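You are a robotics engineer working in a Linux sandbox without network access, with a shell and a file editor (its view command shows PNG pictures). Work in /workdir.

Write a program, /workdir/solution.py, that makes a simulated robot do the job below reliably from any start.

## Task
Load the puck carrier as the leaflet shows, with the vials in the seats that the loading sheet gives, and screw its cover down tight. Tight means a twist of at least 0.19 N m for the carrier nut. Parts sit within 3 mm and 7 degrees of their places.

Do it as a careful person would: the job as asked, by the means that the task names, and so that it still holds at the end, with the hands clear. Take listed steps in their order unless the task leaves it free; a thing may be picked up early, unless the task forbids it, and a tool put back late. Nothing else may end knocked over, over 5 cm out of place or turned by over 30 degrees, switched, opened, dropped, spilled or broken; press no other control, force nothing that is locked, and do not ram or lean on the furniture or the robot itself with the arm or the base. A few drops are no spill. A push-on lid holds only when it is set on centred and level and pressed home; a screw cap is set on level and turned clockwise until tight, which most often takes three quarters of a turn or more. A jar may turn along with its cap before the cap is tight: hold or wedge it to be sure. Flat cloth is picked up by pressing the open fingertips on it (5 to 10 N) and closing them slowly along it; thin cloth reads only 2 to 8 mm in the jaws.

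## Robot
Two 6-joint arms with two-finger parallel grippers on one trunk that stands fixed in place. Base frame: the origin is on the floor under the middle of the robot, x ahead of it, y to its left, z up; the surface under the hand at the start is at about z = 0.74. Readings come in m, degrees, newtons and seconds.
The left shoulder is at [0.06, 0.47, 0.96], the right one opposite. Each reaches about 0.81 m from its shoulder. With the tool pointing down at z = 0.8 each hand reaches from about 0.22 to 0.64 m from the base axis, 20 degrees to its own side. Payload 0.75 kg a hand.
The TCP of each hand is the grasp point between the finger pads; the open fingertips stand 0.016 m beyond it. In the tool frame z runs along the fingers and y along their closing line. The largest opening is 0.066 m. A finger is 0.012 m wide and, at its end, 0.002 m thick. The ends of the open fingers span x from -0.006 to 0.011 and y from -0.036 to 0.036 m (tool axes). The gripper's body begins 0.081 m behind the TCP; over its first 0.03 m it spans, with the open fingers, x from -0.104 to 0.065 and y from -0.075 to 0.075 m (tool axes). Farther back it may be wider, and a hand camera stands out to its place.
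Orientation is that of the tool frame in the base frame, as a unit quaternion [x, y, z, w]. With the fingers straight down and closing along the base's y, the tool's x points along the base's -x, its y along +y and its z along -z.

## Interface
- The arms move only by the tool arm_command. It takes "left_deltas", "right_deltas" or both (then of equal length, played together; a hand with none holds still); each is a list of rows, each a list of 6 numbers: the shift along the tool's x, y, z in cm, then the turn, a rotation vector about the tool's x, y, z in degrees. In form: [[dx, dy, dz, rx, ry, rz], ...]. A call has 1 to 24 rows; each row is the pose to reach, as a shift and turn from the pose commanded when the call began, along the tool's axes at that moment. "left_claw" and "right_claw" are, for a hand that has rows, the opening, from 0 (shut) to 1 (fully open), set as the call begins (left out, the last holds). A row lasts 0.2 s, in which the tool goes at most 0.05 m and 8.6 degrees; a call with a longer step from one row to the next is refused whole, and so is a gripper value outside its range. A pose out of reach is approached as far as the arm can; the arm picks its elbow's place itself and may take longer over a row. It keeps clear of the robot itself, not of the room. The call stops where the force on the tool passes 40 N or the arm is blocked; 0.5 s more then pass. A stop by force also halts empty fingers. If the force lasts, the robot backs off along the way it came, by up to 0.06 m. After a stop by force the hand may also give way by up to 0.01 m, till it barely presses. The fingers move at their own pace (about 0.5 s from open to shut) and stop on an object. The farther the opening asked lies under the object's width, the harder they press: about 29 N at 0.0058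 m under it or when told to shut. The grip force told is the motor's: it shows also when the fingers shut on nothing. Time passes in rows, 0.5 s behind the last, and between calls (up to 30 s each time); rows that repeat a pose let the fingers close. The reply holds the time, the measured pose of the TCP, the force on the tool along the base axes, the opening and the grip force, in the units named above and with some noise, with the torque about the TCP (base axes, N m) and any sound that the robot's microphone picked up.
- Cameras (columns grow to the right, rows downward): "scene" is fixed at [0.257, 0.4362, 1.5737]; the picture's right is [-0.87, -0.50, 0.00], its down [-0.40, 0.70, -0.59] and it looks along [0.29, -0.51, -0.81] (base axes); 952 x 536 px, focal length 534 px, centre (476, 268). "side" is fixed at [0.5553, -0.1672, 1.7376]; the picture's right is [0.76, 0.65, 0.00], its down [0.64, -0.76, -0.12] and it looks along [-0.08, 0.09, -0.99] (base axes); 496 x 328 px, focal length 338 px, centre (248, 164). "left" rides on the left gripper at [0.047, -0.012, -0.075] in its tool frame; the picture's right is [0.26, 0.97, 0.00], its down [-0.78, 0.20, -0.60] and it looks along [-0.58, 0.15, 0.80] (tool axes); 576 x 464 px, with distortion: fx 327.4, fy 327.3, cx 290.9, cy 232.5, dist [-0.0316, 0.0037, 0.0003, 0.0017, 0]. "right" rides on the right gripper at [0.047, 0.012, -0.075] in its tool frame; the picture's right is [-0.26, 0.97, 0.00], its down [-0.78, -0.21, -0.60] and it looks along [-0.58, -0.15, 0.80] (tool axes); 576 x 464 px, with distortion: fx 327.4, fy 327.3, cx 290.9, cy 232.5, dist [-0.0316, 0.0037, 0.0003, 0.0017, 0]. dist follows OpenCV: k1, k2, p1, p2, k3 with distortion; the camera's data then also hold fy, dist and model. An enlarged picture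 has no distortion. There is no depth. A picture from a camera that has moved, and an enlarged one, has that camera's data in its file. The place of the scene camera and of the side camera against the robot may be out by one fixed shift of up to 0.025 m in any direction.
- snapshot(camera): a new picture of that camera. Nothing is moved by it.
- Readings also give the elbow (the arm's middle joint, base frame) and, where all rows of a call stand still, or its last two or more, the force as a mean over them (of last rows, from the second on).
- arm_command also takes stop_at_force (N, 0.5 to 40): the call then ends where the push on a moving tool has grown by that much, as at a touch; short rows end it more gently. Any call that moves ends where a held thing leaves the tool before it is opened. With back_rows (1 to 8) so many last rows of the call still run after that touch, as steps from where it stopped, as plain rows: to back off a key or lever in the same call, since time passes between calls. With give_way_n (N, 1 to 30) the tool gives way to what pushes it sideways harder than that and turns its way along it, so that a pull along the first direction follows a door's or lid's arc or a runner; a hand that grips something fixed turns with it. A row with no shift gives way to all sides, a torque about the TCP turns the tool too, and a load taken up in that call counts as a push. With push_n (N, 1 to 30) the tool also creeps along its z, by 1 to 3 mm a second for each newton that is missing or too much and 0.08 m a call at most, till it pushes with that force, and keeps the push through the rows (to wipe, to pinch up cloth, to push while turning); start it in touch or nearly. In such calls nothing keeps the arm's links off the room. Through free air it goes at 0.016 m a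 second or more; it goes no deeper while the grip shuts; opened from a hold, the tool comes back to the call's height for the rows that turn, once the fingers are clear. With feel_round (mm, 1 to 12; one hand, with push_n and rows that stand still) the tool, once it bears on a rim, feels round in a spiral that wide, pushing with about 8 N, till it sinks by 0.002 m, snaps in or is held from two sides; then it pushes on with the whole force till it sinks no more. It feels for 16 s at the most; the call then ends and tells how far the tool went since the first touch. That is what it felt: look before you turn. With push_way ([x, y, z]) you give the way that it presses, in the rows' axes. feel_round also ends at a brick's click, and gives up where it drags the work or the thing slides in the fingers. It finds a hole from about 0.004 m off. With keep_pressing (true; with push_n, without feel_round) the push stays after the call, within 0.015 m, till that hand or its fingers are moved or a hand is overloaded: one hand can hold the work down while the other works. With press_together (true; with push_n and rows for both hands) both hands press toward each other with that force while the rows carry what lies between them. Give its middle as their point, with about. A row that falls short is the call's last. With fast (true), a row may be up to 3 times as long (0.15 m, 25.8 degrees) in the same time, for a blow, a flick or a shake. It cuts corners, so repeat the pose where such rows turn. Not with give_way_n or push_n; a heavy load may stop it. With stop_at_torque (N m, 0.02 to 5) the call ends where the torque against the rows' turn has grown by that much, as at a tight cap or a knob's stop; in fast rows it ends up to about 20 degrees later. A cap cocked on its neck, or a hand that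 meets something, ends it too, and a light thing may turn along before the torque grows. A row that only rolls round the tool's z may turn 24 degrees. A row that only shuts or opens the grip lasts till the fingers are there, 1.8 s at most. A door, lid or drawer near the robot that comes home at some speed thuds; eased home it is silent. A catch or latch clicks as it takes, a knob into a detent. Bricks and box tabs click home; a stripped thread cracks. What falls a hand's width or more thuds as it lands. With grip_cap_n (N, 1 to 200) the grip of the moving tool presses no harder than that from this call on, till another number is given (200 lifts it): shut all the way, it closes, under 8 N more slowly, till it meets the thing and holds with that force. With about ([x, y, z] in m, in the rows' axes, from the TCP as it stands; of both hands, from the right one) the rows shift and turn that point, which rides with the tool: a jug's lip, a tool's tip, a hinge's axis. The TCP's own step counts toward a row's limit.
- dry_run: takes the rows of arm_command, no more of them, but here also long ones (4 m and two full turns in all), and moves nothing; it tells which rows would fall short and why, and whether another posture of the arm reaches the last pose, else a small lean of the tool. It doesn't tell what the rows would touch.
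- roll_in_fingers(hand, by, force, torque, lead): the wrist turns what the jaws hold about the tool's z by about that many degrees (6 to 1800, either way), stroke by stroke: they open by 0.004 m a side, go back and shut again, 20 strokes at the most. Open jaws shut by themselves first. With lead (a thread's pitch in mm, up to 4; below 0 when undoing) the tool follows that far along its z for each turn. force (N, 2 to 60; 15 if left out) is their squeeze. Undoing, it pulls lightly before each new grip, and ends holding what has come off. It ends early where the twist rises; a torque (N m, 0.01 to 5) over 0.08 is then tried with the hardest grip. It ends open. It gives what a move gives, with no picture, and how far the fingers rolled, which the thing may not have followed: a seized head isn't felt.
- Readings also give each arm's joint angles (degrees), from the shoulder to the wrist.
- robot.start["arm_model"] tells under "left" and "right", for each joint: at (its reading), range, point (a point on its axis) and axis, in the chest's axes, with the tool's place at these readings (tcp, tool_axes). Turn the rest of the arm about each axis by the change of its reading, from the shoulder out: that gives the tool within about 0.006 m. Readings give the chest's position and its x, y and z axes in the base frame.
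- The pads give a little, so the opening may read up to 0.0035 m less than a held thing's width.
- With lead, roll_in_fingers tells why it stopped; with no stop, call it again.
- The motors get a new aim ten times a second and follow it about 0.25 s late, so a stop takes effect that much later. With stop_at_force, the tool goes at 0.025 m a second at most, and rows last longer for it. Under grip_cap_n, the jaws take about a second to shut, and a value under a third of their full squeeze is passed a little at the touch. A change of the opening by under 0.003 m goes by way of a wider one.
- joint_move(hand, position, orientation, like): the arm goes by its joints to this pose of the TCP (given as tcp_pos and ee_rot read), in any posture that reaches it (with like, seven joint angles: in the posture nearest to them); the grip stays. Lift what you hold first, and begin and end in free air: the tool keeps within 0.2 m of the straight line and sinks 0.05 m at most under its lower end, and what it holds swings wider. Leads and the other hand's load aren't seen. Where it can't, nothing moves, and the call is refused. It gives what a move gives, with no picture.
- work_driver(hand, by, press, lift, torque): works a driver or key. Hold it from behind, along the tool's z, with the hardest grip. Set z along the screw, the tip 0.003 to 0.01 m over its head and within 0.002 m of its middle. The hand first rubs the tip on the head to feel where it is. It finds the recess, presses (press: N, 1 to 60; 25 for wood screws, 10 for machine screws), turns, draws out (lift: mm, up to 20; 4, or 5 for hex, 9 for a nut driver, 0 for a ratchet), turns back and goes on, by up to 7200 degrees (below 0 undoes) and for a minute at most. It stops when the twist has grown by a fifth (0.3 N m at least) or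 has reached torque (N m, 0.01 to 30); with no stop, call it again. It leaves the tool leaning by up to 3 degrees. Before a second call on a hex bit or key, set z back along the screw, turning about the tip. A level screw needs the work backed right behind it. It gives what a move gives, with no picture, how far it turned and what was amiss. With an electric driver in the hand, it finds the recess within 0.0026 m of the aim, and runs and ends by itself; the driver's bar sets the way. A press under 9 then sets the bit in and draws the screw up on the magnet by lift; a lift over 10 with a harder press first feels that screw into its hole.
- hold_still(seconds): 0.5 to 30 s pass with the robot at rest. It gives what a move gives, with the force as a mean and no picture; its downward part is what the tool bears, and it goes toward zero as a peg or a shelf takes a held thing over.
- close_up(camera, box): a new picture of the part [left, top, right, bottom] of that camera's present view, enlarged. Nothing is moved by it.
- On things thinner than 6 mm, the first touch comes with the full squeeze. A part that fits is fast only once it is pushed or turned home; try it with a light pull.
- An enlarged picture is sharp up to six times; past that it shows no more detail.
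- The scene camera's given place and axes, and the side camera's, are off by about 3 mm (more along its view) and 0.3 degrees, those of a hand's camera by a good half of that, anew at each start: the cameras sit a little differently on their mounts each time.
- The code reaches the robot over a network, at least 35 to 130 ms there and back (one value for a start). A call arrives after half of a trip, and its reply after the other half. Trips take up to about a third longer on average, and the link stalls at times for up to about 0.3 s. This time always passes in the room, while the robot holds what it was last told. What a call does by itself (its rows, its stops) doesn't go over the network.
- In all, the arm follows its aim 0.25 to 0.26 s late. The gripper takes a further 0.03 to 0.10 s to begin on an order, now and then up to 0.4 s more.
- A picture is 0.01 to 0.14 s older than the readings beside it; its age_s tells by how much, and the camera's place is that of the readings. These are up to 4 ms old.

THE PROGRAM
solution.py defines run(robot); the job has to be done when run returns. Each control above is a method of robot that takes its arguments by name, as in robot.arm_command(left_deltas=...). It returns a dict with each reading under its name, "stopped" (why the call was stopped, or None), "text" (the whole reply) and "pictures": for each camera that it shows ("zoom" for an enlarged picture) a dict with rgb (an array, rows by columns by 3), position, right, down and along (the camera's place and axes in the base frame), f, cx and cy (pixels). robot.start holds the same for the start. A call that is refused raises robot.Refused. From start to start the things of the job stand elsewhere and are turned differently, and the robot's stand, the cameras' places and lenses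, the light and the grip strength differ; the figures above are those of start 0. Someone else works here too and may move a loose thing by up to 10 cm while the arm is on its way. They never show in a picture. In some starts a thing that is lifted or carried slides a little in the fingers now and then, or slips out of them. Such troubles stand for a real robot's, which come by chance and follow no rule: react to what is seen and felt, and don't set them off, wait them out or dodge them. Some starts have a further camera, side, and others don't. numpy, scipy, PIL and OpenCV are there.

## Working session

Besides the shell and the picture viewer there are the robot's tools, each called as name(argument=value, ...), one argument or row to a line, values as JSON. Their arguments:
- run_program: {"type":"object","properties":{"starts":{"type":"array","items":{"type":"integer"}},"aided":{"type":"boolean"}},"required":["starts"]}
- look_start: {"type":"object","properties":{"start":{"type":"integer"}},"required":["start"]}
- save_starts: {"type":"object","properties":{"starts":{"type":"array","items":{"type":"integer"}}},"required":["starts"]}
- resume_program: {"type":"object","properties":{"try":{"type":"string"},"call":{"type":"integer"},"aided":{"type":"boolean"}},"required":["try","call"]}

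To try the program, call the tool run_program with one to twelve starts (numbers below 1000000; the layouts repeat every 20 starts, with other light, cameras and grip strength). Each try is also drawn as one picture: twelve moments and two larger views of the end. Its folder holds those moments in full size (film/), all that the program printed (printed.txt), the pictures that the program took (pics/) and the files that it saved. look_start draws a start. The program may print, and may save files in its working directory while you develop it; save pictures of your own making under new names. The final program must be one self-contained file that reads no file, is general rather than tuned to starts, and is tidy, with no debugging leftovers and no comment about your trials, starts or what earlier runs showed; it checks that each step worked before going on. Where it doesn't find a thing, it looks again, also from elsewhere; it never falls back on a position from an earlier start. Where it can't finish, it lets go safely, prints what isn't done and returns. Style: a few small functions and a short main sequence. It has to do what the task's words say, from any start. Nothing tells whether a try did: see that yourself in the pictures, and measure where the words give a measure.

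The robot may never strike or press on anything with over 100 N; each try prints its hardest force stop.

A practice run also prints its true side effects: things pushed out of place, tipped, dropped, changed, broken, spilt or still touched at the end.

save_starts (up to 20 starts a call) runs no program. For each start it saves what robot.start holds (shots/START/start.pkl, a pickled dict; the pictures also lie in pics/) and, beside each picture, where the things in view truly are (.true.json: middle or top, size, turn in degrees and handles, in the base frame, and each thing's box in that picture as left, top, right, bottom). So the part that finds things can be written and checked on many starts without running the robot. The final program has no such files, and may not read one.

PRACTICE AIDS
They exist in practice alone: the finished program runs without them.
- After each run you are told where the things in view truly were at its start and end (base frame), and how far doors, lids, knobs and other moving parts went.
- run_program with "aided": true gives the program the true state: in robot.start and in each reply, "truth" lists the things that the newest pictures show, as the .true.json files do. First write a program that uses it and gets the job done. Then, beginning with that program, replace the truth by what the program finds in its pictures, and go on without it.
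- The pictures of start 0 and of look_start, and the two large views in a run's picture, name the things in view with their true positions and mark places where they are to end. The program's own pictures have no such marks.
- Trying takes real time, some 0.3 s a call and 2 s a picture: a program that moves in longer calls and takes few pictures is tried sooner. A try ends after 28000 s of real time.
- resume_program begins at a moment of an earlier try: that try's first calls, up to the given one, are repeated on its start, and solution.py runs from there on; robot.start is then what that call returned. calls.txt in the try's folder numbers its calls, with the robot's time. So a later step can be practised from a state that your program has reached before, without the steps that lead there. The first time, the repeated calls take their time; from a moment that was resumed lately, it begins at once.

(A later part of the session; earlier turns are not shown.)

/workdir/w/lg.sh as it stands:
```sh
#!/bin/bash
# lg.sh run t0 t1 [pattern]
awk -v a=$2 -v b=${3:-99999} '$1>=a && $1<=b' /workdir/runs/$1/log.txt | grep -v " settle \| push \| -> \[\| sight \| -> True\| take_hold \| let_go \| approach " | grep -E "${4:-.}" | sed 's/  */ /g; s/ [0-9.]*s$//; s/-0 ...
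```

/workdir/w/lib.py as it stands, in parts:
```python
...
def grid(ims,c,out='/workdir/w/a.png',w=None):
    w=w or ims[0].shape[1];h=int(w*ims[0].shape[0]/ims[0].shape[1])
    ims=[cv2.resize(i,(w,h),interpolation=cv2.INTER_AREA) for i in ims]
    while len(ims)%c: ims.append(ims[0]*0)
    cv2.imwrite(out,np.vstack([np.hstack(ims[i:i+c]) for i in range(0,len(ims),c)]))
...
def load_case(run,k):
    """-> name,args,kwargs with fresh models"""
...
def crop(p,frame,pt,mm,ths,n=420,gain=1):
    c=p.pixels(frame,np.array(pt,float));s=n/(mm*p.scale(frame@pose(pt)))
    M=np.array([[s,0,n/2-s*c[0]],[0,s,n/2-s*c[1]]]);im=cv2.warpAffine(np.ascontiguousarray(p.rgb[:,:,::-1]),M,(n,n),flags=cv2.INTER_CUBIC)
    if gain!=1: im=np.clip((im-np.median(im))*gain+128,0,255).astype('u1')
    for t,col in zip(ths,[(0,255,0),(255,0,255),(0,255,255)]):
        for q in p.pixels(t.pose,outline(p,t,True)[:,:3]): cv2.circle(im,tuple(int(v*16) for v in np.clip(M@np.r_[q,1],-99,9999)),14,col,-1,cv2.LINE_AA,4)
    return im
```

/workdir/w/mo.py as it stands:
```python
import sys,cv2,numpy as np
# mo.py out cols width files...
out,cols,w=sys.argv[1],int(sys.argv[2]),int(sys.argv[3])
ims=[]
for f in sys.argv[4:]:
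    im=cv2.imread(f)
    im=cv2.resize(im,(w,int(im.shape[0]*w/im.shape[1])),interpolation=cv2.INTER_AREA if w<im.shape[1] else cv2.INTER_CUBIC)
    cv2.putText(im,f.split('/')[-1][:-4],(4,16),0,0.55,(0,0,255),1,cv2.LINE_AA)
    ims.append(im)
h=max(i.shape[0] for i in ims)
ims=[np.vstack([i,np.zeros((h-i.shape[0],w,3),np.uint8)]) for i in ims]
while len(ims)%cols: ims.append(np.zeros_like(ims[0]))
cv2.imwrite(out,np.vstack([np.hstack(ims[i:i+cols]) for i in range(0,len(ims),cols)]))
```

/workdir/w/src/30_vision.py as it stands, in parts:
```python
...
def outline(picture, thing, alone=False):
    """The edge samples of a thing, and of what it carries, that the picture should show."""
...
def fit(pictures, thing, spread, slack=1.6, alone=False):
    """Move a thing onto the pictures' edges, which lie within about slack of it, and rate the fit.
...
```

```bash
cd /workdir && W=150 w/lg.sh 018_start21 478 560 | grep -v "fit c.* puck\|locate c.*red vial" | head -130
```

```text
 478.1 claw call#386 66 -> 65.3 0.1
 478.1 sits right yellow vial orange puck [-6.5 20 6 -45 0]
 478.1 locate c310 P108 carrier (20, 6) r=0.62 [317.4 23.5 737 -68.4 0.2] d [0.9 0.6 0.1 0.1 -0.2 -0.4]
 478.1 locate c312 P109 carrier (45, 12) r=0.53 [320.2 40 733.7 -70.2 1.7] d [-13.9 8.9 -3.1 -0.1 1.7 -1.9]
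 478.1 locate c314 P108 yellow vial (6, 0) r=0.62 [286.3 53.6 752.2 67.3 1.6] d [1.4 -0.4 -0.4 -0.7 -1.2 0]
 478.1 fit c315 (P108,P109) yellow vial r=0.65 d [-0.2 0.2 0.7 0.4 -0.2 0]
 478.1 locate c316 P109 yellow vial (6, 0) r=0.75 [285.2 54.1 754.4 67.2 3] d [1.5 0.8 1.9 -2.7 0.8 0]
 478.1 fit c317 (P108,P109) yellow vial r=0.65 d [-0.6 -1.1 -1.6 2.2 -1.6 0]
 478.1 install right red vial orange puck [-21 0 6 0 0] @call 388 c318
 478.1 load_vial right red vial orange puck [-21 0 6 0 0] @call 388 c319
 478.1 pick_up right red vial 
 478.1 move right [285.8 53.1 885 -113.4 160.9] [590.4 -266.2 885 -159 160] [590.4 -266.2 810.7 -159 160]
 485.9 locate c320 P110 vial board (20, 6) r=0.62 [512.5 -275.1 735.9 -83.3 0.7] d [0 4.6 -0.9 0.7 0.2 -0.2]
 485.9 move right [594.2 -266.3 810.8 -159.1 160]
 486.9 locate c321 P111 vial board (20, 6) r=0.61 [511.5 -276 737 -83.2 0.2] d [0.5 -0.2 0.2 -0.1 -0.2 0.1]
 488.1 claw call#393 28 -> 27.2 0
 488.1 move right [594.1 -266.3 805.8 -159.1 160]
 489.9 steer [-0.9 -0.9 -10] left [0.3 0.1 1.5] F [0.2 -0.2 1.8] w 27.2 pl 28 72 39
 490.8 steer [0.3 0.1 -7.5] left [0.8 0.2 0.5] F [-0.1 -0.3 1.4] w 27.2 pl 28 72 39
 491.8 steer [0.8 0.2 -6.5] left [-1.2 -0.8 -0.2] F [-3.2 -2.5 1.1] w 27.2 pl 27 72 39
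 492.7 steer [-1.2 -0.8 -0.2] left [-1 -0.4 -1.4] F [-2.5 0.3 0] w 27.2 pl 28 72 39
 493.8 claw call#399 0 -> 10.6 32.5
 496.4 steer [0 0 40] left [0.8 0.9 4.4] F [0.3 0.6 -2.1] w 10.6 pl 28 72 39
 496.4 stand_by left [309.4 46.6 752.6 112.2 0.2]
 496.4 move left [193.3 216.1 902.5 117.4 141.1] [211 213.6 896.7 120.5 142] [211 213.6 896.7 120.5 142]
 497.6 move right [595 -266.5 885 -159 161.5] [309.8 45.5 885 -65.5 160.4] [309.8 45.5 870 -65.5 160.4]
 502.4 locate c322 P112 carrier (20, 6) r=0.66 [314.4 20.3 734.6 -68.5 0.2] d [2.3 -3.8 -2.2 0.2 0.1 -0.1]
 502.4 move right [306.8 41.5 867.8 -65.5 160.4]
 503.6 locate c323 P113 carrier (20, 6) r=0.66 [314.8 20.1 734.5 -69.3 0.1] d [0.1 0.7 -0.1 0 -0.1 -0.8]
 503.6 put_in right red vial orange puck [-21 0 6 2 0] ([0 0 16])
 503.6 stand_by left [307.4 43.3 750.3 113.3 0.2]
 503.6 move left [210.2 210.9 894.4 120.1 142]
 504.7 move right [307.6 42.1 831.3 -66.4 160.4]
 505.6 line_up right red vial orange puck [-21 0 25 2 0] False
 505.6 offset right red vial orange puck [-21 0 25 2 0] False
 505.6 locate c324 P114 carrier (20, 6) r=0.62 [314 20.6 734.2 -68.9 0.5] d [-0.4 -0.6 -0.3 0.1 0.5 0.4]
 505.6 locate c326 P115 carrier (45, 12) r=0.49 [322.3 31.6 741.7 -70.9 1] d [-8.2 11.8 7.3 0.5 0.9 -2]
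 505.6 fit c329 (P114,P115) red vial r=0.61 d [-0.1 0.1 -0.2 0 0.6 0]
 505.6 fit c331 (P114,P115) red vial r=0.61 d [1 0.1 -0.2 0.5 -3.5 0]
 509.2 steer [1.2 -2 -15.9] left [-1.7 0.5 -1.8] F [-0.3 -0.3 0.8] w 10.6 pl 28 72 39
 510 steer [-1.7 0.5 -1.8] left [-0.3 -0.6 0] F [-0.4 0.7 0.5] w 10.6 pl 28 72 39
 510.8 steer [-0.3 -0.6 0] left [0.6 0.8 1.5] F [-1.7 -2.6 0] w 10.6 pl 28 72 42
 511.5 steer [0.6 0.8 0] left [-0.6 -0.6 -1.1] F [-2.4 -3.7 -0.1] w 10.6 pl 28 72 42
 512.3 steer [-0.6 -0.6 0] left [-0.5 0.4 0.1] F [-1.7 -3.4 -0.4] w 10.6 pl 29 72 42
 513 steer [-0.5 0.4 0] left [0 -0.4 -0.1] F [-1.3 -2.2 0.6] w 10.6 pl 29 72 42
 513 offset right red vial orange puck [-21 0 25 2 0] False
 513 locate c332 P116 carrier (20, 6) r=0.61 [314.1 19.6 734.4 -68.8 0.2] d [0 -0.1 0 0.1 0.2 0.1]
 513 locate c334 P117 carrier (45, 12) r=0.50 [323 30.6 743.6 -70.9 0.9] d [-7.3 12.4 9.1 0.5 0.7 -2.1]
 513 fit c337 (P116,P117) red vial r=0.49 d [-0.2 0.1 -0.1 0.3 0.6 0]
 513 fit c339 (P116,P117) red vial r=0.09 d [-1.2 -0.2 -0.8 1.1 -1.5 0]
 513 move right [306.1 42 820.3 -66.5 163.6]
 517.2 steer [1.3 -1.3 -7.6] left [-2.2 1.1 -0.1] F [-0.6 0.6 0.7] w 10.6 pl 26 72 42
 517.9 steer [-2.2 1.1 -0.1] left [1.4 1 1.6] F [0.2 0.9 0.5] w 10.6 pl 26 72 42
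 518.7 steer [1.4 1 1.6] left [-0.1 -1.7 -1.9] F [-2.6 -3.6 -0.8] w 10.6 pl 27 72 42
 519.5 steer [-0.1 -1.7 -1.9] left [-0.9 -0.9 -0.7] F [0.1 2 0.1] w 10.6 pl 27 72 44
 519.5 offset right red vial orange puck [-21 0 25 2 0] False
 519.5 locate c340 P118 carrier (20, 6) r=0.63 [314.7 19.3 734.8 -68.9 0.2] d [0.3 0.6 0.3 -0.2 -0.1 -0.1]
 519.5 locate c342 P119 carrier (45, 12) r=0.51 [323.2 30.3 744.7 -70.9 0.8] d [-7 11.6 10 0.5 0.6 -2]
 519.5 fit c345 (P118,P119) red vial r=0.55 d [-0.3 0 0.3 -0.1 0.1 0]
 519.5 fit c347 (P118,P119) red vial r=0.33 d [-1 0.1 -0.6 1.6 -0.7 0]
 519.5 ease_in right red vial orange puck [-21 0 22 2 0] False
 522.7 steer [-0.3 0 -3.5] left [-0.5 -0.3 -1] F [0.9 0.9 0.2] w 10.6 pl 28 72 44
 523.5 steer [-0.5 -0.3 -3.5] left [0 0 -0.4] F [0.5 1.2 1.4] w 10.6 pl 28 72 44
 524.2 steer [0 0 -3.5] left [0.8 0.2 1.5] F [1.3 0.9 1.8] w 10.6 pl 28 72 44
 524.2 offset right red vial orange puck [-21 0 22 2 0] False
 524.2 locate c348 P120 carrier (20, 6) r=0.60 [314.6 19.4 734.9 -68.7 0.1] d [0 -0.4 0.2 0 -0.1 0.3]
 524.2 locate c350 P121 carrier (45, 12) r=0.50 [323.6 29.7 745.1 -70.9 0.8] d [-6.2 12.2 10.3 0.6 0.5 -2.2]
 524.2 fit c353 (P120,P121) red vial r=0.43 d [0.4 -0.1 -1 0 1.3 0]
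 524.2 fit c355 (P120,P121) red vial r=0.61 d [0 0 0 0 0 0]
 524.2 -> False
 529.3 steer [34 -43.4 -0.2] left [32.9 -25.2 -7.4] F [-0.5 18.6 -4.4] w 10.7 pl 28 72 44
 530.5 line_up right red vial orange puck [-21 0 25 2 0] False
 530.5 offset right red vial orange puck [-21 0 25 2 0] False
 530.5 locate c356 P122 carrier (20, 6) r=0.52 [313.4 17.5 735.1 -68.8 0.1] d [1.4 -1.7 0.2 0.1 0.1 -0.1]
 530.5 locate c358 P123 carrier (45, 12) r=0.45 [325.1 26.4 744.9 -70.9 1.1] d [-4.2 14.2 9.9 1 0.5 -2.1]
 530.5 fit c361 (P122,P123) red vial r=0.11 d [0.4 0.6 -0.9 -0.3 1.2 0]
 530.5 fit c363 (P122,P123) red vial r=0.40 d [-3.8 -1 -1.8 0.6 -3.5 0]
 530.5 fit c365 (P122,P123) red vial r=0.14 d [0.6 -0.9 -0.1 1.8 1 0]
 530.5 fit c367 (P122,P123) red vial r=0.35 d [0.1 0.1 0.1 0.1 1 0]
 530.5 fit c369 (P122,P123) red vial r=0.06 d [-0.3 0.1 0.7 0.3 -0.8 0]
 530.5 fit c371 (P122,P123) red vial r=0.37 d [0 -0.6 0 -1.1 -0.5 0]
 530.5 fit c373 (P122,P123) red vial r=0.10 d [-0.1 -0.3 -0.1 -1.2 0.6 0]
 530.5 fit c375 (P122,P123) red vial r=0.07 d [0 -0.3 -0.6 -0.8 -1.7 0]
 530.5 fit c377 (P122,P123) red vial r=0.26 d [-0.9 0.9 2.1 -1.9 -0.4 0]
 530.5 fit c379 (P122,P123) red vial r=0.30 d [0.3 0 0.1 -0.3 0.4 0]
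 530.5 move right [324.7 7.9 810.5 -68.7 167.6]
 537.4 steer [16.4 -17 -10.8] left [18 -16.7 -10.7] F [-2.5 16.8 4.7] w 10.6 pl 28 72 44
 538.4 offset right red vial orange puck [-21 0 25 2 0] False
 538.4 locate c380 P124 carrier (20, 6) r=0.56 [314.7 14.7 735.8 -69.4 0.2] d [2.9 0.3 0.7 -0.1 -0.2 -0.6]
 538.4 locate c382 P125 carrier (45, 12) r=0.47 [325.1 24.8 745.7 -71 0.9] d [-5.5 13.1 9.9 0.9 0.4 -1.6]
 538.4 fit c385 (P124,P125) red vial r=0.37 d [1.2 -0.2 -1.1 -0.1 0.5 0]
 538.4 fit c387 (P124,P125) red vial r=0.36 d [-0.7 0.1 -0.3 1.6 -0.9 0]
 538.4 fit c389 (P124,P125) red vial r=0.20 d [-1.7 0.9 0.7 1.3 -1.8 0]
 538.4 fit c391 (P124,P125) red vial r=0.27 d [-2.3 -0.4 -1.3 0.5 -1.8 0]
 538.4 fit c393 (P124,P125) red vial r=0.31 d [-1.9 0.3 0.6 0.4 -0.3 0]
 538.4 fit c395 (P124,P125) red vial r=0.39 d [0.5 0.1 0.1 0.1 -1.2 0]
 538.4 fit c397 (P124,P125) red vial r=0.23 d [2.8 0.2 -1.5 1.2 2.5 0]
 538.4 fit c399 (P124,P125) red vial r=0.30 d [0.7 0.1 0.5 0 -0.4 0]
 538.4 fit c401 (P124,P125) red vial r=0.23 d [-1.2 0.1 1.2 0 0 0]
 538.4 fit c403 (P124,P125) red vial r=0.33 d [-0.1 -0.1 0 -0.3 0.2 0]
 538.4 move right [322.2 13 818.6 -69.1 175.1]
 545 steer [12.1 -12.6 -7.7] left [12.9 -9.8 -7.4] F [-3 18.8 3.1] w 10.6 pl 28 72 44
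 546 offset right red vial orange puck [-21 0 25 2 0] False
 546 locate c404 P126 carrier (20, 6) r=0.52 [318.7 8.1 738.7 -70.7 0.6] d [7.9 1.3 2.9 -0.4 -0.5 -1.3]
 546 locate c406 P127 carrier (45, 12) r=0.47 [326.5 18.2 746 -71 0.8] d [-6.3 10.1 7.4 0.8 0.3 -0.3]
 546 fit c409 (P126,P127) red vial r=0.25 d [0.4 0.1 -0.8 0.6 0.5 0]
 546 fit c411 (P126,P127) red vial r=0.36 d [-1.2 -0.1 -0.8 0.9 -1.9 0]
 546 fit c413 (P126,P127) red vial r=0.24 d [0.1 0.5 -0.2 0.5 0 0]
 546 fit c415 (P126,P127) red vial r=0.07 d [-1.4 -0.3 -0.9 0 0.1 0]
 546 fit c417 (P126,P127) red vial r=0.23 d [-0.1 -0.3 0.4 -0.6 -0.1 0]
 546 fit c419 (P126,P127) red vial r=0.08 d [-0.8 -0.2 -0.1 -0.4 0.9 0]
 546 fit c421 (P126,P127) red vial r=0.16 d [0.4 0 -0.3 0.2 0.3 0]
 546 fit c423 (P126,P127) red vial r=0.16 d [0.7 0.1 0 0.1 -1.2 0]
 546 fit c425 (P126,P127) red vial r=0.25 d [1 0 -1.4 0.1 -1.6 0]
 546 fit c427 (P126,P127) red vial r=0.29 d [-0.7 0.3 0.1 1.1 0.1 0]
 546 move right [312.2 28.5 823.3 -70.6 176.1]
 552.4 steer [-1.9 6.2 0] left [-8.8 5.6 0.2] F [-5.7 -2.3 5.1] w 10.6 pl 28 72 44
 553.3 steer [-8.8 5.6 0] left [-9.6 5.6 -0.1] F [-3 -6.1 5.3] w 10.6 pl 28 72 44
 554.4 steer [-9.6 5.6 0] left [-9.4 5.2 -0.3] F [-1 -6.3 5] w 10.6 pl 28 72 44
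 555.4 steer [-9.4 5.2 0] left [-0.2 -0.9 0.4] F [0.4 -5.8 5.7] w 10.6 pl 28 72 44
 555.4 offset right red vial orange puck [-21 0 25 2 0] False
 555.4 locate c428 P128 carrier (20, 6) r=0.55 [320.3 9.6 739.9 -70.9 0.3] d [-0.2 1.4 1.3 -0.2 0.2 -0.2]
 555.4 locate c430 P129 carrier (45, 12) r=0.48 [326.7 18.2 746.2 -71 0.9] d [-6.3 8.6 6.2 0.8 0.2 -0.1]
 555.4 fit c433 (P128,P129) red vial r=0.50 d [0.3 -0.2 1.3 0 -1.4 0]
 555.4 fit c435 (P128,P129) red vial r=0.45 d [1.2 0.4 1.1 -0.4 1.2 0]
 558.5 steer [-0.5 2.2 3.1] left [2.8 -0.6 4.7] F [-0.4 -5.5 1.9] w 10.6 pl 28 72 44
 559.3 steer [2.8 -0.6 4.7] left [3.4 -0.7 3.9] F [-1.4 -4.4 0.3] w 10.6 pl 30 72 44
```

```bash
cd /workdir && W=170 w/lg.sh 018_start21 505 531 "locate c.*red vial" | head -12; cd runs/018_start21/ov && python3 /workdir/w/mo.py /workdir/w/a.png 3 520 116.jpg 117.jpg 119.jpg 120.jpg 121.jpg 123.jpg
```

```text
 505.6 locate c328 P114 red vial (6, 0) r=0.71 [305.3 44.6 785.4 113.4 2.2] d [1 -0.3 0.4 -0.1 -2.7 0]
 505.6 locate c330 P115 red vial (30, 0) r=0.63 [305.8 43.4 785.5 113.4 2.4] d [-0.3 -0.3 0.4 -0.5 2 0]
 513 locate c336 P116 red vial (6, 0) r=0.54 [306.7 43.7 769 113 3] d [0.8 -0.6 0.1 -1 -1.7 0]
 513 locate c338 P117 red vial (30, 0) r=0.52 [301.8 48.2 771.9 113 2.4] d [6.9 2.2 2.8 1.5 0.2 0]
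 519.5 locate c344 P118 red vial (6, 0) r=0.59 [307.4 42.6 769.7 113.6 2] d [-0.6 0.1 -0.3 0.2 1.6 0]
 519.5 locate c346 P119 red vial (30, 0) r=0.57 [302.9 48.1 772.3 113.6 1] d [6.2 2 2.3 1.1 -1 0]
 524.2 locate c352 P120 red vial (6, 0) r=0.40 [306.6 41.2 759.8 113.1 2.8] d [-1.1 0.2 0.3 0.6 1.2 0]
 524.2 locate c354 P121 red vial (30, 0) r=0.61 [272.6 85.4 775.1 113.2 0.4] d [52.5 13.7 17.4 0.9 -2 0]
 530.5 locate c360 P122 red vial (6, 0) r=0.00 [274.5 67.1 784.1 113.5 1] d [0 0 0 0 0 0]
 530.5 locate c362 P123 red vial (30, 0) r=0.41 [285.3 61.6 783.5 113.5 3.8] d [-9.3 -7.7 -0.5 -4.6 -0.8 0]
 530.5 locate c364 P122 red vial (6, 0) r=0.00 [276.1 63.3 775.6 113.5 10] d [0 0 0 0 0 0]
 530.5 locate c366 P123 red vial (30, 0) r=0.43 [282.4 65.8 787.7 113.5 11.2] d [-2.3 -6.6 12 -7.3 -0.7 -0.1]
```

View /workdir/w/a.png

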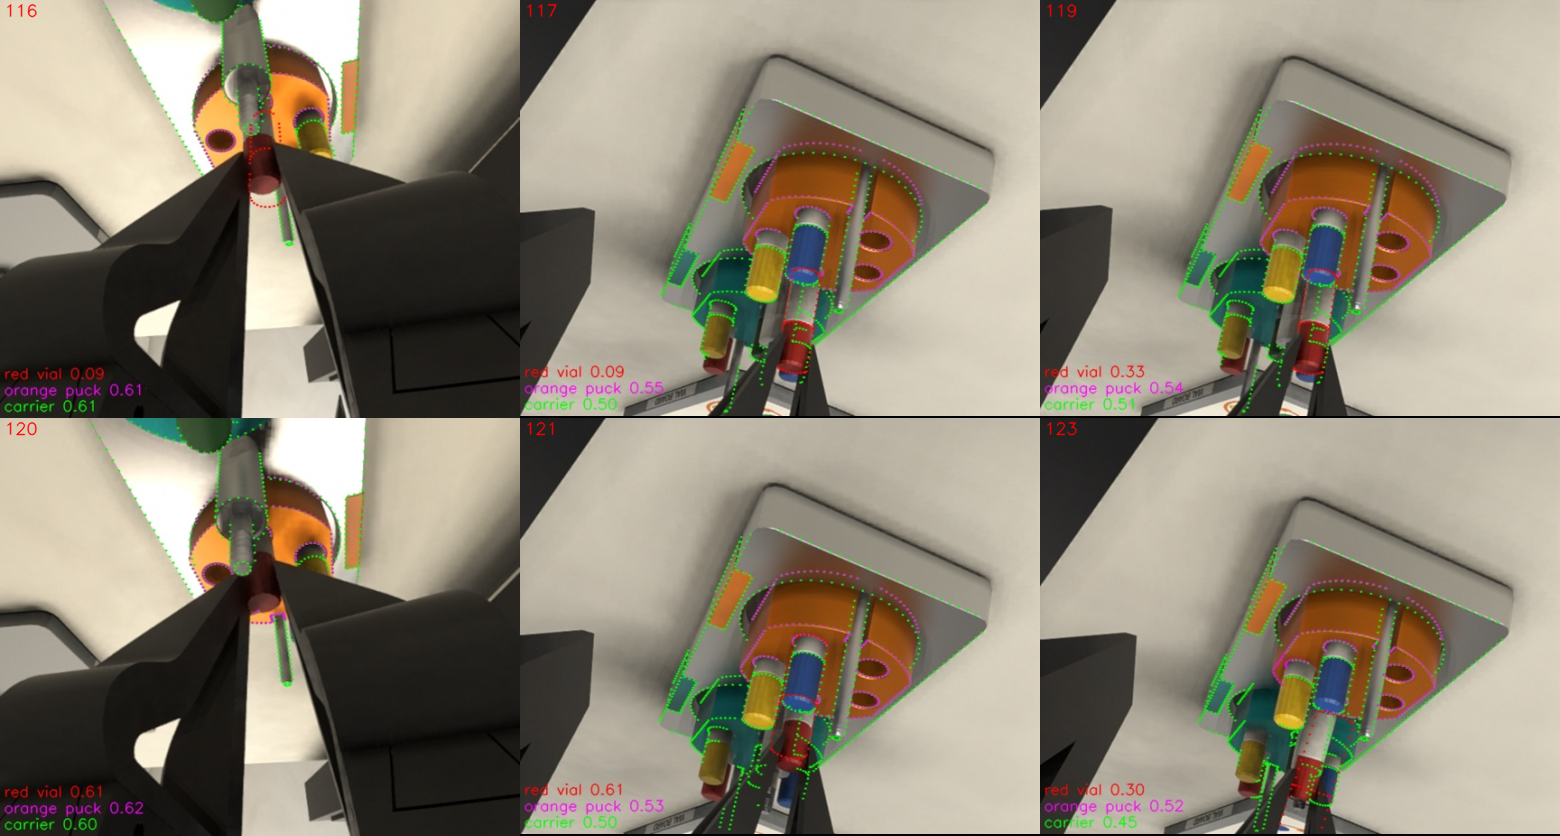

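```bash
cd /workdir && grep -n "load_vial" runs/018_start16/log.txt | head -4 | cut -c1-120; W=140 w/lg.sh 018_start16 225 312 | grep -v "fit c.* puck\|locate c.*carrier\|offset" | head -100
```

```text
348: 231.8   load_vial right blue vial teal puck [-6.5 20.0 6.0 0.0 0.0] @call 164 c99
652: 320.1   load_vial right blue vial teal puck [-6.5 20.0 6.0 0.0 0.0] @call 250 c260
907: 381.2   load_vial right green vial teal puck [-21.0 0.0 6.0 0.0 0.0] @call 317 c400
1002: 426.7   load_vial right yellow vial teal puck [-6.5 -20.0 6.0 0.0 0.0] @call 353 c437
 227.2 steer [-0.9 -0.4 -8.7] left [-0.5 0.9 -5.6] F [-1 7.2 10.6] w 57.6 pl 21 72 41
 228 leave left teal puck carrier [45 0 10 0 0]
 228.9 claw call#160 64.6 -> 64.7 0
 231.1 steer [0 0 45] left [-0.7 3.1 1.9] F [0.6 -0.2 -1.5] w 64.7 pl 21 72 41
 231.8 claw call#162 66 -> 64.7 0
 231.8 sits left teal puck carrier [45 0 10 0 0]
 231.8 fit c91 (P44) carrier r=0.45 d [-0.2 0.3 0.1 0.1 0 -0.6]
 231.8 fit c93 (P45) carrier r=0.56 d [0 -0.1 0.1 0 0 -0.1]
 231.8 locate c94 P44 teal puck (6, 10) r=0.75 [319.8 -54.7 751.1 -84.6 0.2] d [0.4 0.3 -0.4 0 -0.2 1.1]
 231.8 locate c96 P45 teal puck (6, 10) r=0.67 [319.3 -54.9 751.6 -84.5 0.2] d [0.6 -0.3 0.2 -0.3 0 1.3]
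 231.8 install right blue vial teal puck [-6.5 20 6 0 0] @call 164 c98
 231.8 load_vial right blue vial teal puck [-6.5 20 6 0 0] @call 164 c99
 231.8 pick_up right blue vial 
 231.8 move right [212.8 -217.8 896.2 -121.5 141.6] [534.8 -363.2 885 -167.3 160] [534.8 -363.2 815.5 -167.3 160]
 237.4 locate c100 P46 vial board (20, 6) r=0.49 [507.9 -279.7 737.1 -98.5 0.4] d [-2.2 -5.2 -4.5 -0.4 0 -0.4]
 239.4 claw call#167 28 -> 27.7 0
 239.4 move right [529.8 -360.5 805.8 -166.9 160]
 241.2 steer [-0.9 1.4 -8.1] left [0.3 0.4 -0.2] F [1.2 0.2 1.3] w 27.7 pl 27 72 37
 242.2 steer [0.3 0.4 -9.2] left [0.1 0.2 0.7] F [0.4 0.1 0] w 27.7 pl 27 72 37
 243.1 steer [0.1 0.2 -6.3] left [0.1 0.1 0.5] F [-0.6 0.5 2] w 27.7 pl 27 72 37
 244.1 claw call#172 0 -> 10.3 28.9
 246.9 steer [0 0 40] left [-1 -0.5 0.9] F [-0.2 0.4 -1.3] w 10.3 pl 25 72 37
 246.9 stand_by left [339 -46.2 757.3 -84.6 0.1]
 246.9 move left [318.5 -59.4 885 94.4 172.2] [246.9 124.3 901.4 118.4 142] [246.9 124.3 901.4 118.4 142]
 249.8 move right [531.9 -360 885 -166.9 162.1] [337.8 -48.1 885 -123.6 160.2] [337.8 -48.1 871.5 -123.6 160.2]
 254.2 move right [335.5 -49.1 872.5 -123.8 160.2]
 255.2 put_in right blue vial teal puck [-6.5 20 6 141.2 0] ([0 0 16])
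 255.2 stand_by left [336.2 -47.3 759.2 56.6 0.1]
 255.2 move left [244.9 123.6 903.3 118.1 142]
 256.3 move right [335.1 -49.2 837.2 -123.7 160.2]
 257.3 line_up right blue vial teal puck [-6.5 20 25 141.2 0] False
 257.3 locate c107 P49 blue vial (6, 0) r=0.68 [340.2 -41.9 800.8 56.5 2.7] d [2 -0.6 0.6 -0.3 -2.2 0]
 257.3 fit c108 (P49,P50) blue vial r=0.45 d [0.2 -0.1 -0.2 -0.5 -0.4 0]
 257.3 locate c109 P50 blue vial (30, 0) r=0.54 [338.2 -41.8 801.7 56.5 3] d [1 1.2 1.6 -3.3 1 0]
 257.3 fit c110 (P49,P50) blue vial r=0.41 d [-0.7 -1.8 -0.9 0.3 -0.3 0]
 257.3 move right [335.2 -49.7 824.5 -124 162.9]
 260.1 steer [0.5 0.5 -4.5] left [0.2 -0.9 0] F [-1.5 -2.3 1] w 10.3 pl 25 72 37
 260.1 locate c115 P51 blue vial (6, 0) r=0.73 [335.4 -47.4 777.1 56.9 2.8] d [-1 0.3 0.4 0.9 1.6 0]
 260.1 fit c116 (P51,P52) blue vial r=0.55 d [-0.6 0.2 0.8 0.4 -0.4 0]
 260.1 locate c117 P52 blue vial (30, 0) r=0.38 [332.7 -38.3 781.6 56.9 3.9] d [5.1 7.6 4.9 1.7 -4.2 0]
 260.1 fit c118 (P51,P52) blue vial r=0.24 d [0.2 0.3 -0.2 1.4 -0.7 0]
 260.1 move right [334.6 -48 824.4 -123.4 161.6]
 262.9 steer [-1.8 -0.3 -5.8] left [-0.6 -0.2 -1.6] F [2 1.5 0.4] w 10.3 pl 25 72 37
 263.7 steer [-0.6 -0.2 -1.6] left [-0.6 -0.8 -0.7] F [0.1 -0.2 1.4] w 10.3 pl 25 72 37
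 263.7 locate c123 P53 blue vial (6, 0) r=0.72 [337.3 -45.5 777.8 56.6 1.2] d [0.6 -0.3 -0.8 -0.7 0.4 0]
 263.7 fit c124 (P53,P54) blue vial r=0.54 d [-0.8 0.2 0.9 0.1 -0.5 0]
 263.7 locate c125 P54 blue vial (30, 0) r=0.50 [332.9 -39.9 781.9 56.6 1.6] d [3 6.5 3.2 -0.3 -0.2 0]
 263.7 fit c126 (P53,P54) blue vial r=0.33 d [-0.2 -0.5 -0.1 -0.5 0.2 0]
 265.4 steer [-0.2 -1 -1] left [0.6 0 0.3] F [0.5 0.7 1.4] w 10.3 pl 27 72 37
 266.2 steer [0.6 0 0] left [1.4 1.4 0.8] F [-2 -2.2 0.4] w 10.3 pl 27 72 40
 266.9 steer [1.4 1.4 0] left [0.1 -0.3 -0.1] F [-2.4 -2.6 0.8] w 10.3 pl 27 72 40
 266.9 ease_in right blue vial teal puck [-6.5 20 22 141.2 0] False
 267.7 steer [0.1 -0.3 -3.5] left [-1 -1.7 -1] F [-1.4 1.2 1.1] w 10.3 pl 27 72 42
 268.4 steer [-1 -1.7 -3.5] left [-0.2 0.4 0.4] F [0.4 0.5 1.9] w 10.3 pl 27 72 42
 268.4 locate c131 P55 blue vial (6, 0) r=0.62 [338 -46.1 770.7 56.9 5.9] d [1.9 -0.5 0.3 -1.1 -4.1 0]
 268.4 fit c132 (P55,P56) blue vial r=0.42 d [0.1 0 -0.1 0.1 0.2 0]
 268.4 locate c133 P56 blue vial (30, 0) r=0.45 [350.5 -69.1 760.5 56.9 4.4] d [-10.8 -23.5 -9.6 -0.6 -2.6 0]
 268.4 fit c134 (P55,P56) blue vial r=0.05 d [0.7 1.1 0.8 -0.6 0.1 0]
 268.4 locate c135 P55 blue vial (6, 0) r=0.50 [334.5 -49.5 769.1 56.7 7.3] d [2.7 0.5 -1.2 1.8 -1.2 0]
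 268.4 fit c136 (P55,P56) blue vial r=0.33 d [-1.5 0.4 1 0.6 -0.1 0]
 268.4 locate c137 P56 blue vial (30, 0) r=0.38 [349.4 -76.3 757.7 56.7 9.7] d [-9.8 -26.5 -14.6 -2.1 1.1 0]
 268.4 fit c138 (P55,P56) blue vial r=0.04 d [0.1 -0.1 0 0.5 0.1 0]
 268.4 locate c139 P55 blue vial (6, 0) r=0.54 [339.1 -44.6 772.8 57 12.8] d [-1.1 -0.6 2.1 -2 -0.9 0]
 268.4 fit c140 (P55,P56) blue vial r=0.43 d [-0.8 0.2 1.4 -0.1 -0.6 0]
 268.4 locate c141 P56 blue vial (30, 0) r=0.47 [342.5 -54.2 769.7 57 13.8] d [-7.8 -8.7 0.3 -0.9 -2 0]
 268.4 fit c142 (P55,P56) blue vial r=0.30 d [-1.1 -1.7 -0.8 0 1.2 0]
 268.4 -> False
 271.2 steer [-2 -2 8.7] left [-0.6 0.2 0.7] F [0.2 1.7 -0.8] w 10.3 pl 28 74 42
 271.2 line_up right blue vial teal puck [-6.5 20 25 141.2 0] False
 271.2 locate c147 P57 blue vial (6, 0) r=0.56 [337.4 -47.3 781.6 56.8 12.1] d [0.4 0 -0.5 0.3 -0.2 0]
 271.2 fit c148 (P57,P58) blue vial r=0.36 d [0 0 0.5 0.1 -0.7 0]
 271.2 locate c149 P58 blue vial (30, 0) r=0.30 [333.6 -46.1 780.9 56.7 9.9] d [-0.7 3.8 -0.7 0.1 2.1 0]
 271.2 fit c150 (P57,P58) blue vial r=0.22 d [-0.7 -0.8 -1.4 1.8 3.6 0]
 271.2 locate c151 P57 blue vial (6, 0) r=0.71 [335.5 -49.5 778.1 56.6 0.7] d [2.2 0.4 -3.8 1.9 1.3 0]
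 271.2 fit c152 (P57,P58) blue vial r=0.54 d [-0.3 0.1 0.3 0.3 0.3 0]
 271.2 locate c153 P58 blue vial (30, 0) r=0.45 [329.2 -39.4 783.3 56.6 1.2] d [7.4 11 1.7 3.1 0.7 0]
 271.2 fit c154 (P57,P58) blue vial r=0.35 d [0.2 0.3 0.4 -1 0.4 0]
 274.1 steer [1.4 1.4 -0.7] left [3.3 3.4 2.9] F [1.8 3 -0.1] w 10.3 pl 30 74 36
 274.8 steer [3.3 3.4 2.9] left [0.6 1.7 0.9] F [-1.5 -2.6 0.7] w 10.3 pl 30 74 38
 275.5 steer [0.6 1.7 0] left [-0.6 1 0.1] F [-0.6 -2.7 0.2] w 10.3 pl 32 74 38
 276.3 steer [-0.6 1 0] left [-0.3 0.4 0.9] F [-2.2 -2.5 0.1] w 10.3 pl 32 74 38
 277.1 steer [-0.3 0.4 1.9] left [0.7 0.5 0.6] F [-0.4 -1.9 -0.1] w 10.3 pl 32 74 38
 277.8 steer [0.7 0.5 0] left [0.4 -1.2 -0.4] F [0.3 1.9 0.1] w 10.3 pl 33 74 40
 278.6 steer [0.4 -1.2 0] left [-0.7 -0.3 -0.6] F [-1 -1.2 -0.6] w 10.3 pl 33 74 37
 279.3 steer [-0.7 -0.3 -0.4] left [-0.3 -0.1 -0.3] F [1.8 2.2 -1.1] w 10.3 pl 34 74 36
 279.3 ease_in right blue vial teal puck [-6.5 20 22 141.2 0] False
 280.1 steer [-0.4 -0.1 -3.5] left [-0.5 -1.3 -1.5] F [0.6 1.2 1] w 10.3 pl 34 74 36
 280.8 steer [-0.5 -1.3 -3.5] left [-0.1 -0.1 0.6] F [-0.3 1.1 0.7] w 10.3 pl 34 74 36
 281.6 steer [-0.1 -0.1 -3.5] left [-0.1 0.3 0.9] F [0.1 1.1 0.7] w 10.3 pl 34 74 36
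 281.6 locate c159 P59 blue vial (6, 0) r=0.51 [337 -48 766.8 56.5 1.1] d [0.6 0 -0.9 0.2 0.5 0]
 281.6 fit c160 (P59,P60) blue vial r=0.40 d [-1 0.1 0.8 -0.3 0.1 0]
 281.6 locate c161 P60 blue vial (30, 0) r=0.36 [339.9 -54.8 769.1 56.5 1.8] d [-3.4 -6.2 1.6 0.1 -0.2 0]
 281.6 fit c162 (P59,P60) blue vial r=0.22 d [0.7 1.7 1.2 -0.1 2.1 0]
 281.6 locate c163 P59 blue vial (6, 0) r=0.45 [334.6 -50.5 766.3 56.4 7.2] d [2.7 0.6 -1.3 1.6 -1.3 0]
 281.6 fit c164 (P59,P60) blue vial r=0.34 d [-1.3 0.3 0.8 0.5 0.2 0]
 281.6 locate c165 P60 blue vial (30, 0) r=0.41 [346.8 -71.7 760.9 56.4 7.4] d [-7.3 -21.3 -8.2 0.8 -1 0]
 281.6 fit c166 (P59,P60) blue vial r=0.05 d [-0.3 -0.7 -0.6 -0.3 -1 0]
 281.6 locate c167 P59 blue vial (6, 0) r=0.56 [339 -46.2 769.8 56.6 11.7] d [-1.7 -0.7 1.9 -2.2 0.2 0]
 281.6 fit c168 (P59,P60) blue vial r=0.38 d [-0.3 0 1 -0.2 -1 0]
 281.6 locate c169 P60 blue vial (30, 0) r=0.43 [350.7 -68.4 760.8 56.6 11.1] d [-15.4 -22.6 -4.5 0.6 0.5 0]
```

```bash
cd /workdir && W=150 w/lg.sh 018_start7 145 185 | head -70
```

```text
 146.5 steer [0.3 2.1 -34.6] left [0.3 -0.6 2.1] F [0.8 0.3 0.4] w 57.7 pl 34 72 42
 147.3 steer [0.3 -0.6 2.1] left [-0.1 -0.7 0.8] F [-2.1 3.2 -0.1] w 57.7 pl 34 72 43
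 148 steer [-0.1 -0.7 -3.5] left [-0.6 -0.4 -0.5] F [-1.9 6 2.2] w 57.7 pl 34 72 43
 148.8 steer [-0.6 -0.4 -3.5] left [-1.3 -1 -1.3] F [0.3 4.6 7.3] w 57.8 pl 34 72 43
 148.8 offset left orange puck carrier [-45 0 16 180 0] True
 148.8 locate c48 P28 carrier (45, 12) r=0.55 [313.2 18.9 737.4 -86.3 0.4] d [3.9 -0.4 -1.6 -0.4 0.1 -1.3]
 148.8 fit c49 (P28) carrier r=0.54 d [0 0 0 0 0 0]
 148.8 locate c50 P28 orange puck (30, 10) r=0.58 [310.3 67.9 751.9 94.5 3.4] d [-0.7 0.4 -0.1 -0.1 4 -0.2]
 148.8 fit c51 (P28) orange puck r=0.58 d [0 0 0 0 0 0]
 150.5 steer [-1 -0.3 -8.9] left [-1.2 0 -7.8] F [-4.8 9.8 20.9] w 57.7 pl 34 72 43
 151.3 leave left orange puck carrier [-45 0 10 180 0]
 152.7 claw call#101 64.7 -> 64.8 0.2
 154.9 steer [0 0 45] left [-2.3 2.1 0] F [-0.3 0.3 -1.5] w 64.8 pl 32 72 43
 155.6 claw call#103 66 -> 64.8 0.1
 155.6 sits left orange puck carrier [-45 0 10 180 0]
 155.6 locate c52 P29 carrier (20, 6) r=0.43 [315.2 24.2 742.2 -85.1 1.3] d [-1.2 2 3.2 0.3 1.3 -0.2]
 155.6 fit c53 (P29) carrier r=0.43 d [0.2 0 -0.4 -0.1 -0.2 0]
 155.6 locate c54 P30 carrier (45, 12) r=0.43 [313.7 19.1 737.4 -86.2 0.4] d [2.9 -1.5 -5.2 -0.2 0.5 -1.1]
 155.6 fit c55 (P30) carrier r=0.56 d [0 0 -0.1 -0.1 -0.1 0]
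 155.6 locate c56 P29 orange puck (6, 10) r=0.72 [311.5 65.1 753.8 94.4 5.5] d [-1.9 -0.2 1.4 -0.4 5.4 -0.5]
 155.6 fit c57 (P29,P30) orange puck r=0.63 d [0.5 -0.1 1.6 -0.1 0 0.1]
 155.6 locate c58 P30 orange puck (6, 10) r=0.73 [312.3 67 754.6 94.3 5.8] d [-0.1 -1.2 2.2 -0.9 5.6 -0.6]
 155.6 fit c59 (P29,P30) orange puck r=0.63 d [-1.2 0.9 0.6 0.4 -0.2 0.2]
 155.6 stand_by right [309.3 67.6 749 95.1 0] 15.00
 155.6 move right [224.4 -113.3 892.8 -114.7 142.6] [276 -123.3 893.1 -99.9 142] [276 -123.3 893.1 -99.9 142]
 160.1 locate c60 P31 carrier (20, 6) r=0.44 [314.6 23.4 741.4 -85.1 0.1] d [-1.3 -0.2 -1.2 0 0.2 0]
 160.1 fit c61 (P31) carrier r=0.45 d [0.2 -0.1 -0.5 -0.1 -0.2 0]
 160.1 locate c62 P32 carrier (45, 12) r=0.44 [310.5 24.3 739.9 -86.5 0.7] d [-1.6 -4.1 -1.2 0.4 0.8 -1.5]
 160.1 fit c63 (P32) carrier r=0.57 d [0.2 0 -0.1 0 -0.2 0]
 160.1 locate c64 P31 orange puck (6, 10) r=0.70 [311.1 66.2 752.5 94.3 5.4] d [-1.8 -0.1 1.6 -0.2 5.3 -0.6]
 160.1 fit c65 (P31,P32) orange puck r=0.61 d [0.4 -0.3 1.4 -0.6 0.1 0.2]
 160.1 locate c66 P32 orange puck (6, 10) r=0.69 [311.6 67 753.7 94.4 5.8] d [-1 -0.7 2.8 -1 5.6 -0.5]
 160.1 fit c67 (P31,P32) orange puck r=0.62 d [-0.3 0.3 0.1 0.2 -0.2 0.2]
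 160.1 stand_by right [309.3 67.6 749 95.1 0] 30.00
 160.1 move right [271.4 -121.3 891.7 -99.3 141.7] [326.6 -125.4 893.1 -84.9 142] [326.6 -125.4 893.1 -84.9 142]
 164.7 locate c68 P33 carrier (20, 6) r=0.44 [314.4 24.1 740.1 -85.1 0.2] d [-1 -0.2 -0.9 -0.1 0.2 0]
 164.7 fit c69 (P33) carrier r=0.45 d [0.2 -0.1 -0.4 -0.1 -0.1 0]
 164.7 locate c70 P34 carrier (45, 12) r=0.46 [310.4 22 739.4 -87.1 0.4] d [1.5 -4.4 -0.3 0.1 0.6 -2.1]
 164.7 fit c71 (P34) carrier r=0.59 d [0 0 -0.2 0 -0.1 0]
 164.7 locate c72 P33 orange puck (6, 10) r=0.71 [311.1 66.7 751.2 94.3 5.9] d [-1.9 -0.1 1.6 -0.2 5.8 -0.6]
 164.7 fit c73 (P33,P34) orange puck r=0.66 d [0.4 -0.2 1.3 -0.7 -0.2 0.1]
 164.7 locate c74 P34 orange puck (6, 10) r=0.76 [311.3 69 751.6 94.1 5.8] d [0.2 -0.6 2 -1.1 5.5 -0.8]
 164.7 fit c75 (P33,P34) orange puck r=0.66 d [-1.7 0.1 0.7 0.2 0.1 0.3]
 164.7 -> False
 164.7 !! Trouble('the orange puck does not sit in its place')
 164.7 draw_back left
 168.3 claw call#112 66 -> 64.8 0
 171.1 steer [0 0 63.4] left [1 -2 3.3] F [0.6 0.3 -1.8] w 64.8 pl 31 72 43
 171.9 claw call#114 66 -> 64.8 0
 171.9 draw_back right
 172.7 claw call#115 66 -> 65.7 0
 173.4 steer [0 0 0] left [-0.1 0 0] F [-1.9 -1.2 -0.2] w 65.7 pl 23 66 39
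 174.2 claw call#117 66 -> 65.7 0
 174.2 find left carrier
 174.2 move left [311.8 60.6 885.6 94.2 172] [283.9 77.7 910.3 119.7 175] [283.9 77.7 910.3 119.7 175]
 176.1 locate c76 P35 carrier (40, 12) r=0.46 [316.6 18.9 742 -84.8 1] d [5 1.6 2.3 -0.1 -0.8 0.2]
 176.1 draw_near (left,right) carrier 5.00 45
 176.1 stand_by right [313 66.6 751.1 95.2 0]
 176.1 move right [326.8 -122.5 893.6 -85.1 142.2] [230.3 -108.7 895.2 -115.2 142] [230.3 -108.7 895.2 -115.2 142]
 179.8 find left carrier
 179.8 move left [286.2 75.6 911.7 119.8 175]
 180.5 locate c77 P36 carrier (40, 12) r=0.49 [318 22.3 739.9 -84.8 1] d [-0.4 1 -1.2 0.8 -0.5 0]
 180.5 sits left orange puck carrier [-45 0 10 180 0]
 180.5 locate c78 P37 carrier (20, 6) r=0.50 [315.2 24.8 741.8 -84.7 1.4] d [-1.2 -0.2 2.8 -0.4 1.3 0.1]
 180.5 fit c79 (P37) carrier r=0.49 d [0.2 0 -0.3 -0.1 -0.1 0.1]
 180.5 locate c80 P38 carrier (45, 12) r=0.43 [311.6 23 738.9 -85.9 0.7] d [-2.5 -4.8 -4 0.2 0.8 -1.3]
 180.5 fit c81 (P38) carrier r=0.54 d [0 0 -0.1 -0.1 -0.1 0]
 180.5 locate c82 P37 orange puck (6, 10) r=0.72 [313.6 64.2 754.6 94.7 6.1] d [-1.7 -1 1.7 -2.7 5.5 -0.6]
 180.5 fit c83 (P37,P38) orange puck r=0.69 d [0.1 0.6 1.3 1.7 0.3 0]
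 180.5 locate c84 P38 orange puck (6, 10) r=0.72 [313.7 66 754.9 94.7 5.7] d [0.1 -1.2 2 -1 5.5 -0.6]
```

```bash
cd /workdir && cat > w/t14.py <<'E'
exec(open('/workdir/w/lib.py').read())
ims=[]
run=sys.argv[1]
for k in map(int,sys.argv[2:]):
    n,a,kw=load_case(run,k)
    ps,t=a[:2];r=fit(*a,**kw)
    g=t.pose
    for p in ps:
        ims.append(crop(p,t.pose,(0,0,t.face/2),max(70,3*t.radius),[t],n=390))
        t.pose=g;print(k,r,p.id,len(outline(p,t)),fit([p],t,(.1,)*6,slack=.5));t.pose=g
grid(ims,4)
E
python3 w/t14.py 018_start16 116 132 140 160
```

```text
116 0.5503328352921716 51 38 0.6962291951483021
116 0.5503328352921716 52 46 0.4345841041465407
132 0.41874741573770735 55 39 0.6094303613115152
132 0.41874741573770735 56 45 0.25262006283755734
140 0.4331379354807901 55 40 0.5541755887612918
140 0.4331379354807901 56 35 0.30444100234767035
160 0.39921056617030326 59 39 0.4711661128502247
160 0.39921056617030326 60 45 0.33484607782797476
```

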